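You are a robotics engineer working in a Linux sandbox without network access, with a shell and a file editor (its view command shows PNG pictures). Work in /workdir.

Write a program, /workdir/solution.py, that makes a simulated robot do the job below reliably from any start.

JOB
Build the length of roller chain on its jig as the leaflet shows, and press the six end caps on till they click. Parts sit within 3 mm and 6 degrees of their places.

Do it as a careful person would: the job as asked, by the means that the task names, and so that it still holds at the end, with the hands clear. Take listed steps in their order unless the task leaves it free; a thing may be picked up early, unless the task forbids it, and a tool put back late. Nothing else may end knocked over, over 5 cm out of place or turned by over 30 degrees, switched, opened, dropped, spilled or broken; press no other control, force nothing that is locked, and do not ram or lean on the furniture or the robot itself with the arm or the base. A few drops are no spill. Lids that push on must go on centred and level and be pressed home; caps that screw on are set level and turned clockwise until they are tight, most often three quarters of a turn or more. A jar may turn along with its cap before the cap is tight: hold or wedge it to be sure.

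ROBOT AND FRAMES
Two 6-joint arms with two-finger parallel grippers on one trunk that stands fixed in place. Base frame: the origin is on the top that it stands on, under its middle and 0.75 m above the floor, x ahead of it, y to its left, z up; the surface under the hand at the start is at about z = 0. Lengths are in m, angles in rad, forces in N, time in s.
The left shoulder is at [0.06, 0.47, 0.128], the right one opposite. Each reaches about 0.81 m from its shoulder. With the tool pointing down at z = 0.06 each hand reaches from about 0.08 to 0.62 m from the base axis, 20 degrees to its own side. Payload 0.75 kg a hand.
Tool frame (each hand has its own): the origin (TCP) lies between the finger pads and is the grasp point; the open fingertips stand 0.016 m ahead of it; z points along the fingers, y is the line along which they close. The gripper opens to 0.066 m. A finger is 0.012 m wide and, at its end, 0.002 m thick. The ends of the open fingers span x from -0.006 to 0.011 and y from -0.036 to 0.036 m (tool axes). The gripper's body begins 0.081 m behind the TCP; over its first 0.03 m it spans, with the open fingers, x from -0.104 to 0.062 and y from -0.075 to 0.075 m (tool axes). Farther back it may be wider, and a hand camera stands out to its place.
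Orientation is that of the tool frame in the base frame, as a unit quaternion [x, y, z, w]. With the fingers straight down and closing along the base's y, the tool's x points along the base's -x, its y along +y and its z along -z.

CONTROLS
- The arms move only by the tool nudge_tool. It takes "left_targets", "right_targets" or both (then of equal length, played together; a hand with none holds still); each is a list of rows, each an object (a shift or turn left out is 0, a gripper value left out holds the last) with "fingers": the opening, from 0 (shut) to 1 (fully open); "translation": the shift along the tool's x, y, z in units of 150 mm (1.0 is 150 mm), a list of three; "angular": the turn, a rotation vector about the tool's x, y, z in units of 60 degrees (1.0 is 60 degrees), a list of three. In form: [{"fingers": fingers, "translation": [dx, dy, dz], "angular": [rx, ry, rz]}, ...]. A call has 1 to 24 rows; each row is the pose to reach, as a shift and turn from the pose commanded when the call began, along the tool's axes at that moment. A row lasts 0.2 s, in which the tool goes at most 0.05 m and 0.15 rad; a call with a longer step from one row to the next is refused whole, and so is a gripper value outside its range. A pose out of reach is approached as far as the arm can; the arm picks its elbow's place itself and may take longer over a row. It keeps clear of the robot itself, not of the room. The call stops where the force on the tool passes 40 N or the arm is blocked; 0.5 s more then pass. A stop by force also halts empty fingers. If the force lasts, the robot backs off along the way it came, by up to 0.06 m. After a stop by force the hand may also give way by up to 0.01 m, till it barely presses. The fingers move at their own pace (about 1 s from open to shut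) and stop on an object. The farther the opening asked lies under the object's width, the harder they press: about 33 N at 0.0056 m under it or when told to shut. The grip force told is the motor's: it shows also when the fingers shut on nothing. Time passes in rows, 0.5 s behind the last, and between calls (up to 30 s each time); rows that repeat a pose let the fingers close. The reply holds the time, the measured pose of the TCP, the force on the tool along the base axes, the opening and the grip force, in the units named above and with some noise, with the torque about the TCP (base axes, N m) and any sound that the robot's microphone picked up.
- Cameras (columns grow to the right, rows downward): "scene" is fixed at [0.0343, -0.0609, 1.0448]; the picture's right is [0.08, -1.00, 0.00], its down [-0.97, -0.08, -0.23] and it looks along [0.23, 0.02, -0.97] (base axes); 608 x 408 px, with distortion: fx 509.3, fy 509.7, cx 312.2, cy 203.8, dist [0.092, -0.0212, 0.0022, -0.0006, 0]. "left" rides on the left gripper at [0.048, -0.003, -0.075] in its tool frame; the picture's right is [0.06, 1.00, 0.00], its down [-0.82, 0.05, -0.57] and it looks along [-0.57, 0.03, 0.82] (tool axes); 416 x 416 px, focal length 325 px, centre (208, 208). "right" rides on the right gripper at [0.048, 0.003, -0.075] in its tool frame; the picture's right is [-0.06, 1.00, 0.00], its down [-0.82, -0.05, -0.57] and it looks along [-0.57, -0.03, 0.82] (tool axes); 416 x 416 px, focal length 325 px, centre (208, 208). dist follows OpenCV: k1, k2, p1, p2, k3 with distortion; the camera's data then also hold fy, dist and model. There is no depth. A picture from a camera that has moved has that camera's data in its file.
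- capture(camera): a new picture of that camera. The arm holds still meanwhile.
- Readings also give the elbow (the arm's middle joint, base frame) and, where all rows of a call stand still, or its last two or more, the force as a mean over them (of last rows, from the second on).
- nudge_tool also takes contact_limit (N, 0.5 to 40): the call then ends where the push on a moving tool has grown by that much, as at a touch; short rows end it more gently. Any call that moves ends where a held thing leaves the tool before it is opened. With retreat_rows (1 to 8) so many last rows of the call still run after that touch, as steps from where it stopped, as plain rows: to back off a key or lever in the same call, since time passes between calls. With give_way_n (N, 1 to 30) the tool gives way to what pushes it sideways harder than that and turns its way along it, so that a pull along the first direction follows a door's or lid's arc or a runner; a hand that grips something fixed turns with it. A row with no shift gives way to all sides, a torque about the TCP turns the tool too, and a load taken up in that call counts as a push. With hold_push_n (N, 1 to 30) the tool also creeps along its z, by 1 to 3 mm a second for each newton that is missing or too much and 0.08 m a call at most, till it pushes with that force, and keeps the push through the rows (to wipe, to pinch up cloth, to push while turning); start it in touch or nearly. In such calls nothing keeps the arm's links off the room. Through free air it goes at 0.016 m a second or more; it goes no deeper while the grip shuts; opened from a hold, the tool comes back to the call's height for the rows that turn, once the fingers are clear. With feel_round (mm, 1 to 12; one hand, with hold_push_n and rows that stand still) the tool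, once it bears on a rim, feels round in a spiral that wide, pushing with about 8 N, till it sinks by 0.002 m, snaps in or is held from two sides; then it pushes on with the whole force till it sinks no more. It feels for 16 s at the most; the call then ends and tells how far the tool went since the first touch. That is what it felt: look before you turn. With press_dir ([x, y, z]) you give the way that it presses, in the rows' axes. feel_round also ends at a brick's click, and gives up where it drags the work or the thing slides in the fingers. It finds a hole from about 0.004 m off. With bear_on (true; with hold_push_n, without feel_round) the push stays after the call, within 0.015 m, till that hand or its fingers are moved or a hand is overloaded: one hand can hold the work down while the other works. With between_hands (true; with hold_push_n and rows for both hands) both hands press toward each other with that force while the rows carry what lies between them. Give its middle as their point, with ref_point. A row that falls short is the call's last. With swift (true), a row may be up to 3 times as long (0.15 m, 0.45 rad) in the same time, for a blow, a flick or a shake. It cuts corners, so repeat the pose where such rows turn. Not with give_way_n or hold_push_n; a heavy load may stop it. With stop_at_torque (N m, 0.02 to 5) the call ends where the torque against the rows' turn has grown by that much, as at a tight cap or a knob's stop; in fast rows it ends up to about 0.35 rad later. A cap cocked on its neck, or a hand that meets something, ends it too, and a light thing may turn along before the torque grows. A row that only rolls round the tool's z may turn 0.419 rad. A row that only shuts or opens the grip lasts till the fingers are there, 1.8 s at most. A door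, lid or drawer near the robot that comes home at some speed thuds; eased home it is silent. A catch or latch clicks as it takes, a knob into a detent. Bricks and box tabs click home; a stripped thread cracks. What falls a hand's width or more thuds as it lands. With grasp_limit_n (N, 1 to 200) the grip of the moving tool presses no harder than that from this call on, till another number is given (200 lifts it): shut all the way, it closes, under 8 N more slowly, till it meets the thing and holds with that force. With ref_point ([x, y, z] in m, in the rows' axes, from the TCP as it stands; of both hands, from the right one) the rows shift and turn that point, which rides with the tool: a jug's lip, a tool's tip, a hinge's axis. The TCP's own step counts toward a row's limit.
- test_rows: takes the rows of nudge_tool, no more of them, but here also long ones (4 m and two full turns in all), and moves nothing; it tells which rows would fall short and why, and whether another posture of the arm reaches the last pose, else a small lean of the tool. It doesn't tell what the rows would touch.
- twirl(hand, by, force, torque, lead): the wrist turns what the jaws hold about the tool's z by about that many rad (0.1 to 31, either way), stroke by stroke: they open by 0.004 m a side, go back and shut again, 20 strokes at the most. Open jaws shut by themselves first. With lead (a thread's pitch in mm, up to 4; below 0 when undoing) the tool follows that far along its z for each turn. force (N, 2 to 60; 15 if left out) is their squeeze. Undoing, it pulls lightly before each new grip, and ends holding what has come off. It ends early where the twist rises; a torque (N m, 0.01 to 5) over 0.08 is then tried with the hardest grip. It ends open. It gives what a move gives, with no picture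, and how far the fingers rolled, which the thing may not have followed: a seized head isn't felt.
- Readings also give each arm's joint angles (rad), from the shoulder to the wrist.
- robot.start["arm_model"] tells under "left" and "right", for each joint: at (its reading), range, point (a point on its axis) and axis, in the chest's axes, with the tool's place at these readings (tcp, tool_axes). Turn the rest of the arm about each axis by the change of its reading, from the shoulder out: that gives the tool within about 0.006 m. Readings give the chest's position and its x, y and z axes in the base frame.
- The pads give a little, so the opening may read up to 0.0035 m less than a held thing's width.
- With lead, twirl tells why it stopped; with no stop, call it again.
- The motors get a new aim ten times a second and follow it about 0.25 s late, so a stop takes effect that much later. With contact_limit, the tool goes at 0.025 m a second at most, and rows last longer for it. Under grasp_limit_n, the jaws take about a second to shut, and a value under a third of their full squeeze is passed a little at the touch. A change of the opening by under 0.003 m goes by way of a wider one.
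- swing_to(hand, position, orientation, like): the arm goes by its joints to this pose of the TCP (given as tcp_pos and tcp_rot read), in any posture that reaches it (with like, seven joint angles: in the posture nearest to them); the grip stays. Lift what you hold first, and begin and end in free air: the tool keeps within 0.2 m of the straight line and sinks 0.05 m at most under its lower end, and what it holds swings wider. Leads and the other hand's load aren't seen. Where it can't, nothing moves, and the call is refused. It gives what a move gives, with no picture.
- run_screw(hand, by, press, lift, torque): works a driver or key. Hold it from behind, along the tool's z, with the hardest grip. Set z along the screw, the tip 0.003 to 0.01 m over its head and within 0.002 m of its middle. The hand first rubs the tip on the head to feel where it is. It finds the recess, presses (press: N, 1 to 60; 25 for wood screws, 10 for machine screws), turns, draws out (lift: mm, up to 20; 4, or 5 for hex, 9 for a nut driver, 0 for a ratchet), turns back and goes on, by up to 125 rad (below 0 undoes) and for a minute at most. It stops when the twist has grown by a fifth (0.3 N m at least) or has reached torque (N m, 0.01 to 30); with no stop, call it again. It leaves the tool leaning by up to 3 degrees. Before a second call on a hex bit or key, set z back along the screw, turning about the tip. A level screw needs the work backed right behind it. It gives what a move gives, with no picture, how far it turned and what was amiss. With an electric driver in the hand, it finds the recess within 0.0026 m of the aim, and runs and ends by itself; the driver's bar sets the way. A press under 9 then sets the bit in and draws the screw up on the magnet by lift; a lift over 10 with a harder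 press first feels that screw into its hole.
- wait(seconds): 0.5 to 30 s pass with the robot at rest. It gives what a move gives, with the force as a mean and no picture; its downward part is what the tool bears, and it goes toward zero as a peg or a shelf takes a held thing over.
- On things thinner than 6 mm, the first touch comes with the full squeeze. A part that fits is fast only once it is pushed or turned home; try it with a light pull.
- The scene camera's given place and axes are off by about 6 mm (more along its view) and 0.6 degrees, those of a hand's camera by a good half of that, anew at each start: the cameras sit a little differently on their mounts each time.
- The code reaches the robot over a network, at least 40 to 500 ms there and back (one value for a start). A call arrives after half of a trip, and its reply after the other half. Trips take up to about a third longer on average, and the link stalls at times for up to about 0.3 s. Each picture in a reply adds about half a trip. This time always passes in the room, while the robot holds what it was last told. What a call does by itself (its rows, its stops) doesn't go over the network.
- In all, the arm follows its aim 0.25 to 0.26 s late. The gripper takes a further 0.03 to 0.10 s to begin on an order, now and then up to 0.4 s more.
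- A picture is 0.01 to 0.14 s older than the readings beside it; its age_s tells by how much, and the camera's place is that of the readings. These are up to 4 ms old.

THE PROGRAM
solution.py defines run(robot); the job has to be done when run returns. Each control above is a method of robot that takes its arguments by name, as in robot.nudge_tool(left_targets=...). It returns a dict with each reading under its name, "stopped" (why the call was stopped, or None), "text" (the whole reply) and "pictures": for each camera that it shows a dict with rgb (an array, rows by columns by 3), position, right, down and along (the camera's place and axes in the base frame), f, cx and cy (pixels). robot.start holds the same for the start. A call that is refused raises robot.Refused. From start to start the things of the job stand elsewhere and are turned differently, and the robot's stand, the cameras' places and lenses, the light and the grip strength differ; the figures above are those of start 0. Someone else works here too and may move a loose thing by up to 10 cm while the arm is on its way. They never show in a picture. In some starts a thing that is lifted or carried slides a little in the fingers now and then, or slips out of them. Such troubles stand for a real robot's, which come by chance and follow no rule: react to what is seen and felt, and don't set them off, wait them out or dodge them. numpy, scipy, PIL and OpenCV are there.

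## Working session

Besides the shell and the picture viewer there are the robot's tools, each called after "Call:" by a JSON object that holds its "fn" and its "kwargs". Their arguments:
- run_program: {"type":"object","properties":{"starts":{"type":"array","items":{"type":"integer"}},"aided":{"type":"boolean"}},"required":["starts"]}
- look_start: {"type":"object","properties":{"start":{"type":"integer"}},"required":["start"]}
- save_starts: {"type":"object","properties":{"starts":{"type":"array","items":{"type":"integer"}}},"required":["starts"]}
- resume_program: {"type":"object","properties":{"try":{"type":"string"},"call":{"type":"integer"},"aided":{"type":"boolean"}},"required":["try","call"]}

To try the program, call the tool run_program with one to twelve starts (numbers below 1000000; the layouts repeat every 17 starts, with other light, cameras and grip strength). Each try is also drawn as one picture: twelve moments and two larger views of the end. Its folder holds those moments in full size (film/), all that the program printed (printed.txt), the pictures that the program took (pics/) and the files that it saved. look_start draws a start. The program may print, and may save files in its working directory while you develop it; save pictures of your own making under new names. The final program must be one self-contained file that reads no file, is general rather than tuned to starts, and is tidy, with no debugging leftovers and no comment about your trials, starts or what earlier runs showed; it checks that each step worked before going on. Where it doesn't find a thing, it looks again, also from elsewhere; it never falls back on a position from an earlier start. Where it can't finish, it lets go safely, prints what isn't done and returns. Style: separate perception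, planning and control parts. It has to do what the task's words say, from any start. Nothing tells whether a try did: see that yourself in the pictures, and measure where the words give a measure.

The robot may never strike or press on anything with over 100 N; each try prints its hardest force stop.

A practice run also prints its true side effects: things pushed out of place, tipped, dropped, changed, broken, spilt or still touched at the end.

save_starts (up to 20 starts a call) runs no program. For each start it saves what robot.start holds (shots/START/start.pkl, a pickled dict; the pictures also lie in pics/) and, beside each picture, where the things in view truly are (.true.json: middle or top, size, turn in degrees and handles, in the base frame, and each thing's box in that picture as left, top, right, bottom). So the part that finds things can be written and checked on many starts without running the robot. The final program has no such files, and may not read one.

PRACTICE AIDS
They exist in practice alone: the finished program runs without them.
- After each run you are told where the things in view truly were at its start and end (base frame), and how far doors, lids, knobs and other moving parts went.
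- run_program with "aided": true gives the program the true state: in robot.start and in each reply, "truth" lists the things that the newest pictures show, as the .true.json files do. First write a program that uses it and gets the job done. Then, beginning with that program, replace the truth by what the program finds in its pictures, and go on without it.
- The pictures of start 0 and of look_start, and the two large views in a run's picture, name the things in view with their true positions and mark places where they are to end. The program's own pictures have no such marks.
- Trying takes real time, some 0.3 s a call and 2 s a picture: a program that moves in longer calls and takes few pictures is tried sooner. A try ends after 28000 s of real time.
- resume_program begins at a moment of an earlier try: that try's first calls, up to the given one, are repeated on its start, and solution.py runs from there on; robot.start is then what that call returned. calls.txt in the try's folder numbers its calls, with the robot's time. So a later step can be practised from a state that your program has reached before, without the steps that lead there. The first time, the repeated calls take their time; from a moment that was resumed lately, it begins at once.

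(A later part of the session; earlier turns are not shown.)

```bash
cd /workdir; python - <<'E'
import cv2,glob,numpy as np
ims=[]
for s in (344,346,347,349,350):
    im=cv2.imread(sorted(glob.glob(f'runs/043_start{s}/film/*.png'))[-1]); im=cv2.resize(im,(608,408)); cv2.putText(im,str(s),(4,24),0,0.8,(0,0,255),2); ims.append(im)
ims.append(np.zeros_like(ims[0]))
cv2.imwrite('/tmp/a.png',np.vstack([np.hstack(ims[:3]),np.hstack(ims[3:])]))
fs=sorted(glob.glob('runs/043_start341/pics/*.png'),key=lambda f:int(f.split('/')[-1].split('_')[0]))
fs=[f for f in fs if 183<=int(f.split('/')[-1].split('_')[0])<=212 or 320<=int(f.split('/')[-1].split('_')[0])<=470]
ims=[]
for f in fs[:28]:
    im=cv2.resize(cv2.imread(f),(260,260)); cv2.putText(im,f.split('/')[-1][:-4],(4,18),0,0.6,(0,0,255),2); ims.append(im)
while len(ims)%7: ims.append(np.zeros_like(ims[0]))
cv2.imwrite('/tmp/b.png',np.vstack([np.hstack(ims[i:i+7]) for i in range(0,len(ims),7)]))
E
sed -n 396,466p runs/043_start341/calls.txt | awk '{printf "%s:%s:%s ", $1,$2,substr($4,1,5)}'; grep -n "do not get down" -B32 -A12 solution.py
```

```text
396:935.0:captu 397:940.0:nudge 398:943.4:nudge 399:943.6:captu 400:945.6:nudge 401:947.4:nudge 402:948.6:nudge 403:949.8:nudge 404:951.0:nudge 405:952.2:nudge 406:953.4:nudge 407:954.6:nudge 408:955.8:nudge 409:957.0:nudge 410:958.3:nudge 411:960.3:nudge 412:961.5:nudge 413:962.7:nudge 414:963.9:nudge 415:965.1:nudge 416:966.3:nudge 417:967.5:nudge 418:968.8:nudge 419:970.0:nudge 420:971.2:nudge 421:972.4:nudge 422:974.0:nudge 423:975.2:nudge 424:976.4:nudge 425:977.6:nudge 426:978.8:nudge 427:980.0:nudge 428:981.2:nudge 429:982.8:nudge 430:984.0:nudge 431:985.2:nudge 432:986.4:nudge 433:987.6:nudge 434:988.8:nudge 435:990.0:nudge 436:991.2:nudge 437:992.4:nudge 438:993.6:nudge 439:995.2:nudge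 440:996.4:nudge 441:997.6:nudge 442:998.8:nudge 443:1000.0:nudge 444:1001.3:nudge 445:1002.5:nudge 446:1003.7:nudge 447:1004.9:nudge 448:1006.1:nudge 449:1007.3:nudge 450:1008.5:nudge 451:1009.8:nudge 452:1011.0:nudge 453:1012.2:nudge 454:1013.4:nudge 455:1014.6:nudge 456:1015.8:nudge 457:1017.0:nudge 458:1018.3:nudge 459:1019.5:nudge 460:1020.8:nudge 461:1025.0:nudge 462:1028.4:nudge 463:1031.4:nudge 464:1031.7:captu 465:1034.2:nudge 466:1034.5:captu 1809-        self.parked = True
1810-
1811-    def look_at(self, target, things, earlier, height=LOOK_HEIGHT, **options):
1812-        """A list with a view of the target from a new side; empty if there is no place to look from."""
1813-        earlier = [view for view in earlier if norm(view.eye - target) < SIGHT_RANGE and view.shows(target[None])[0]]
1814-        places = itertools.islice(viewpoints(self.kin, self.q, target, height, things, earlier, **options), 3)
1815-        return [self.look()] if self.travel(places, things) else []
1816-
1817-    def look_round(self, target, things, **options):
1818-        views = self.look_at(target, things, [], **options)
1819-        return views + self.look_at(target, things, views, **options)
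1820-
1821-    def settle(self, goal, points, above=4 * MM, below=0.0):
1822-        """Comes to just above the goal, aims the points at their places and lowers them to it, or beyond."""
1823-        expect(self.line(shifted(goal, (above + 6 * MM) * UP), 6 * MM) and self.line(shifted(goal, above * UP), 2 * MM),
1824-               'stopped close to the goal')
1825-        self.aim(goal, points)
1826-        expect(self.dip(shifted(goal, -below * UP), points) or self.balked, 'stopped at the goal')
1827-
1828-    def take(self, goal, grasp, shape):
1829-        """Closes the open fingers on the part at this pose of the tool. A part that is taken with the very
1830-        fingertips lies flat on something, and they go down till they touch that."""
1831-        pads = grasp.pinch + np.outer([0.5, -0.5], [0, max(grasp.width, 0.03), 0])
1832-        self.settle(goal, pads)
1833-        miss, urge = self.miss(goal, pads).mean(0), 1.0
1834-        for _ in range(4):
1835-            if not (1.5 * MM < abs(miss[2]) < 6 * MM or norm(miss[:2]) > 2.2 * MM):
1836-                break
1837-            self.aim(goal, pads)
1838-            self.dip(goal, pads, urge)
1839-            before, miss = miss, self.miss(goal, pads).mean(0)
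1840-            urge = urge + 0.6 if miss[2] * before[2] > 0.6 * before[2] ** 2 else 1.0
1841:        expect(norm(np.r_[miss[:2], max(miss[2], 0)]) < 3.5 * MM, 'the fingers do not get down to the %s' % shape.name)
1842-        if grasp.at_tips:
1843-            self.dip(shifted(goal, (max(miss[2], 0) - 3.5 * MM) * UP), pads)
1844-            self.relax()
1845-        wide = self.opening
1846-        self.set_fingers(0)
1847-        if abs(self.opening + PAD_GIVE - grasp.width) > 2.5 * MM:
1848-            self.set_fingers(wide)
1849-            raise Setback('the fingers did not close on the %s' % shape.name)
1850-        pinch = pose(grasp.pinch)
1851-        askew = to_twist(inverse(self.tool @ pinch) @ goal @ pinch) * [1, 0, 1, 0, 1, 0]    # the pads true up the rest
1852-        self.held, self.grasp = Thing(shape, pinch @ from_twist(askew) @ inverse(grasp.pose @ pinch)), grasp
1853-
```

View /tmp/a.png

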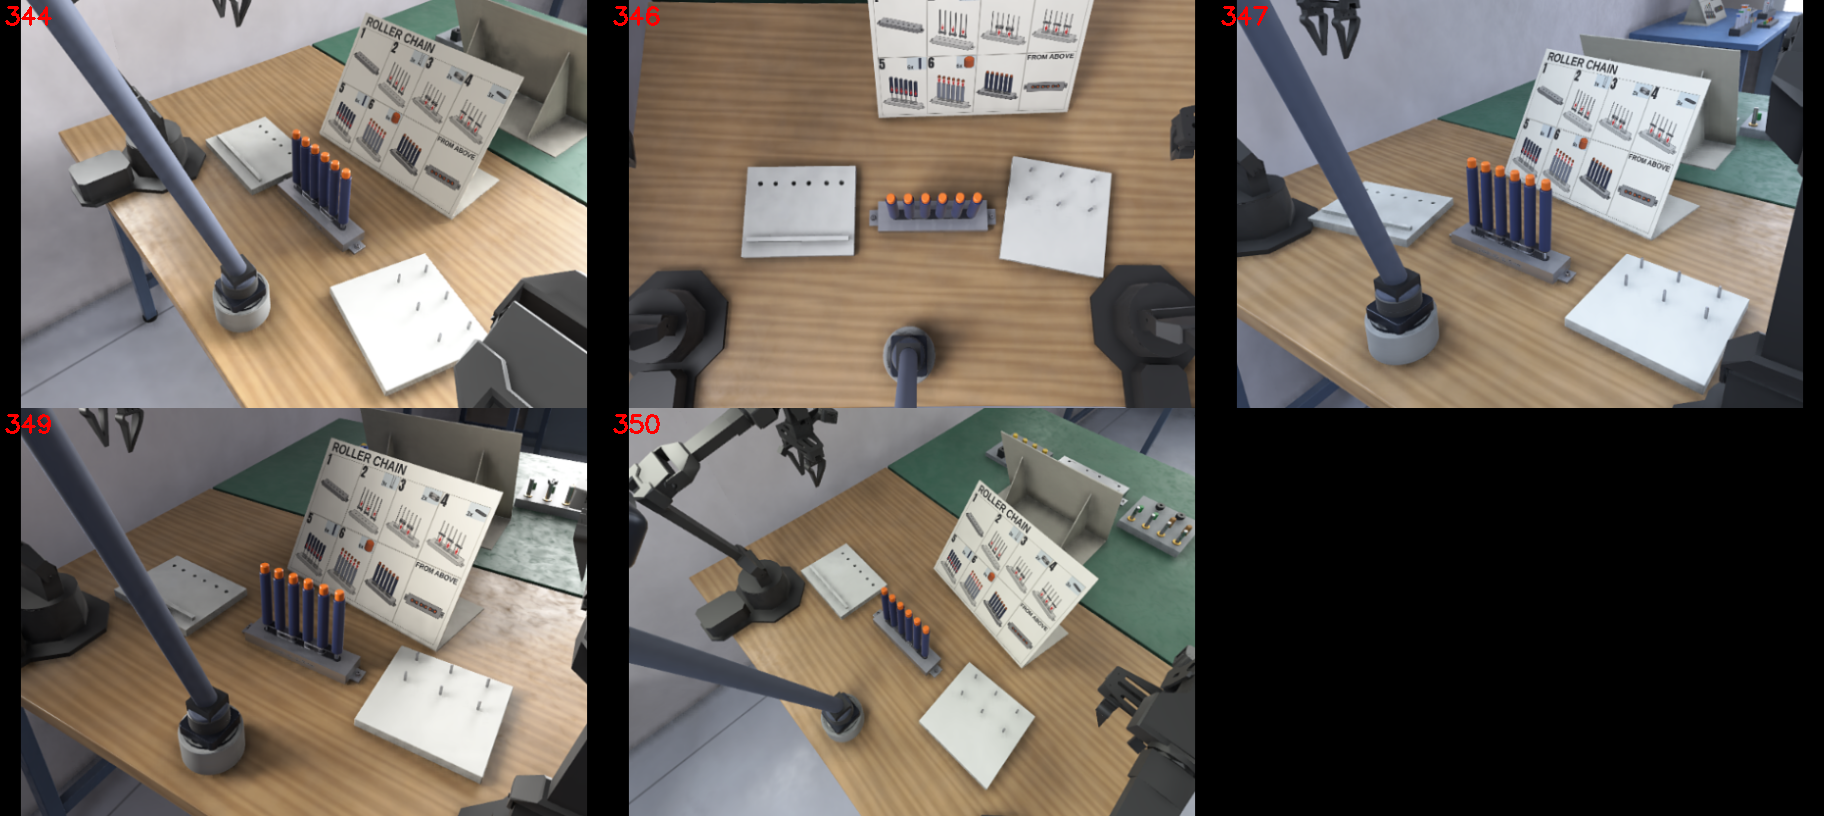

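View /tmp/b.png

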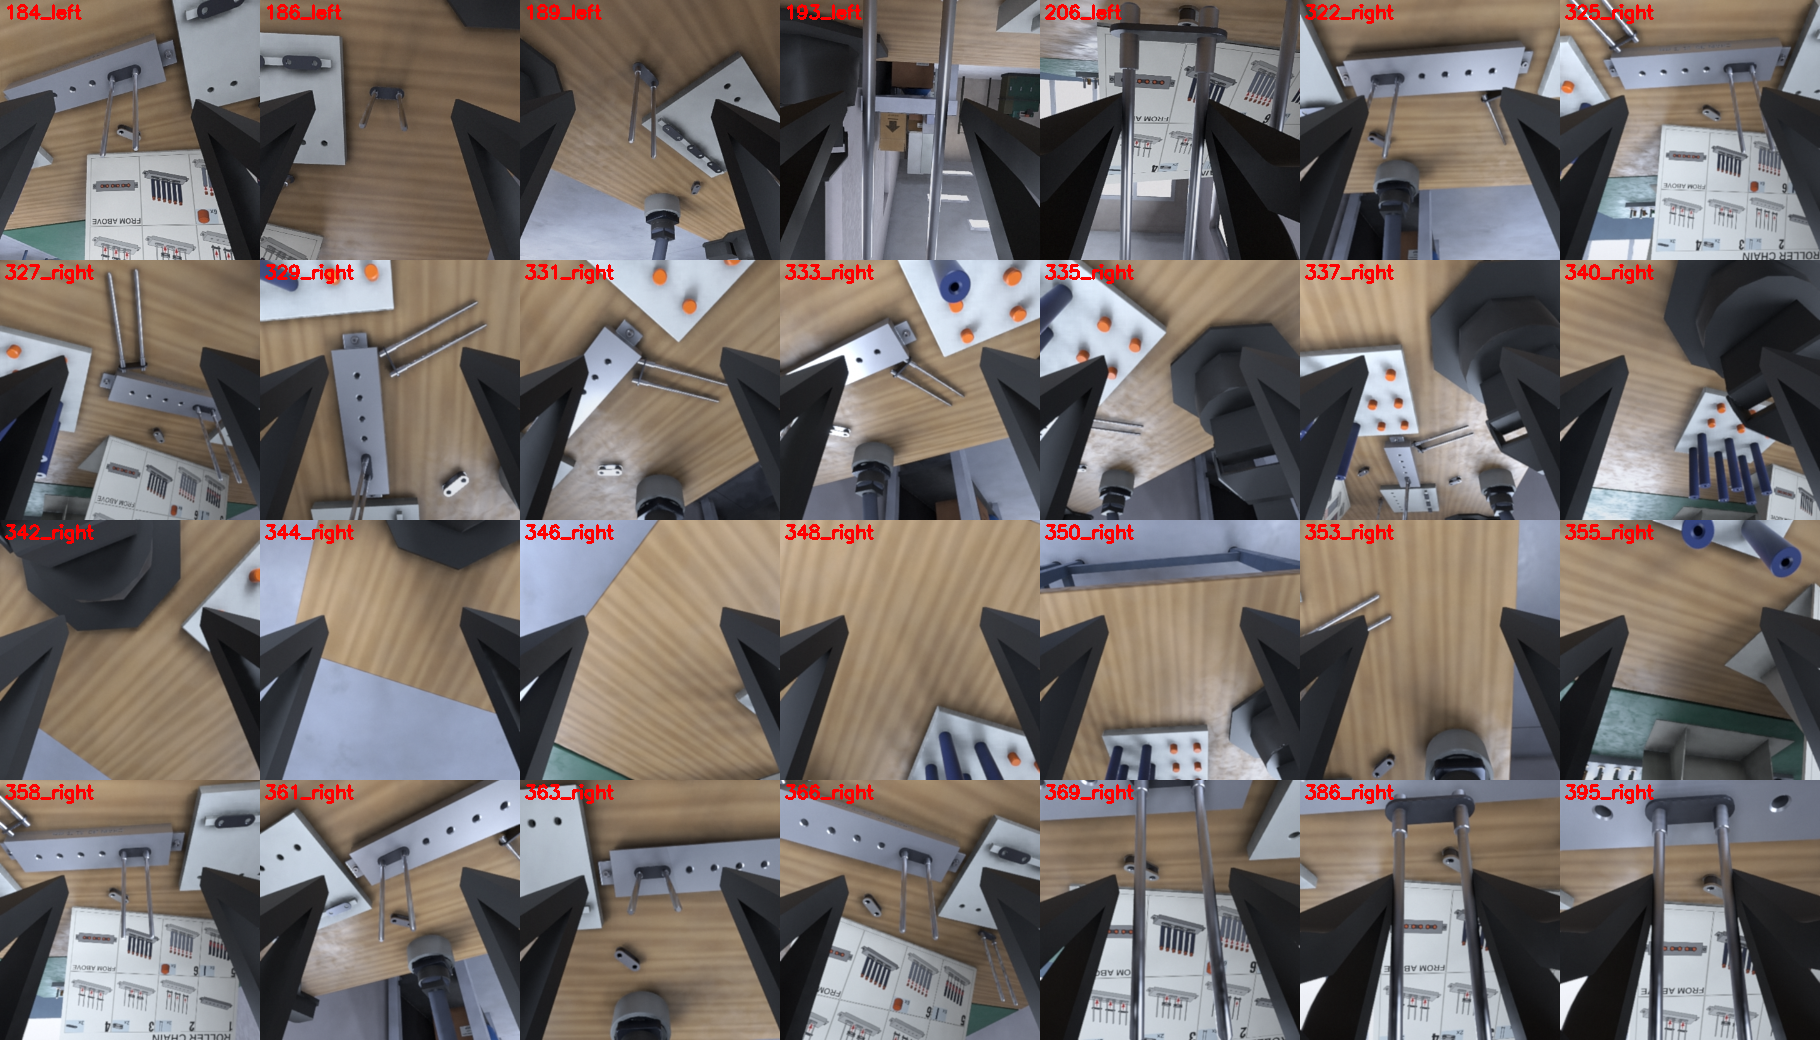

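```bash
cd /workdir; cmp solution.py runs/043_start356/solution.py && echo "identical to the tried program"; grep -n -i "note(\|debug\|TODO\|truth\|pickle\|imwrite\|\.save(\|open(\|trial\|start [0-9]" solution.py; grep -n "^import\|^from\|^def run\|print(" solution.py
```

```text
identical to the tried program
964:    shifts, trials = grid(steps(12 * MM, 2 * MM), steps(12 * MM, 2 * MM), [0]), []
969:            trials.append(search(views[:4], shape, poses, shifts, 1.6, scenery)[0])
970:    return sorted(trials, key=lambda trial: -trial[0])[:most]
976:    shaft, stretches, trials = SHAFTS[shape], [], []
988:        trials += sorted(search(views, shape, poses, shifts, 0.8, scenery), key=lambda trial: -trial[1].evidence)[:2]
989:    return trials
992:def identify(views, trials, scenery, tilt):
993:    """The part among the trials that best explains what the views show, or None. Seen edge on, a plate looks like
995:    parts = [refit(views, part, scenery, tilt) for score, part in trials if score > 0.2]
1124:        trials = rested(showing, spot, rests, self.fixtures, scenery, 7 if any_posture else 4)
1126:            trials += toppled(showing, spot, shape, scenery) if any_posture and self.lacks(shape) else []
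1127:        return identify(showing, trials, scenery, 0.12 if any_posture else 0.01)
2:import itertools
4:import cv2
5:import numpy as np
6:from scipy.spatial.transform import Rotation
2173:            print('Setback:', setback)
2183:        print('Not done: ' + ', '.join(undone) if undone else 'The chain is built.')
2186:def run(robot):
```

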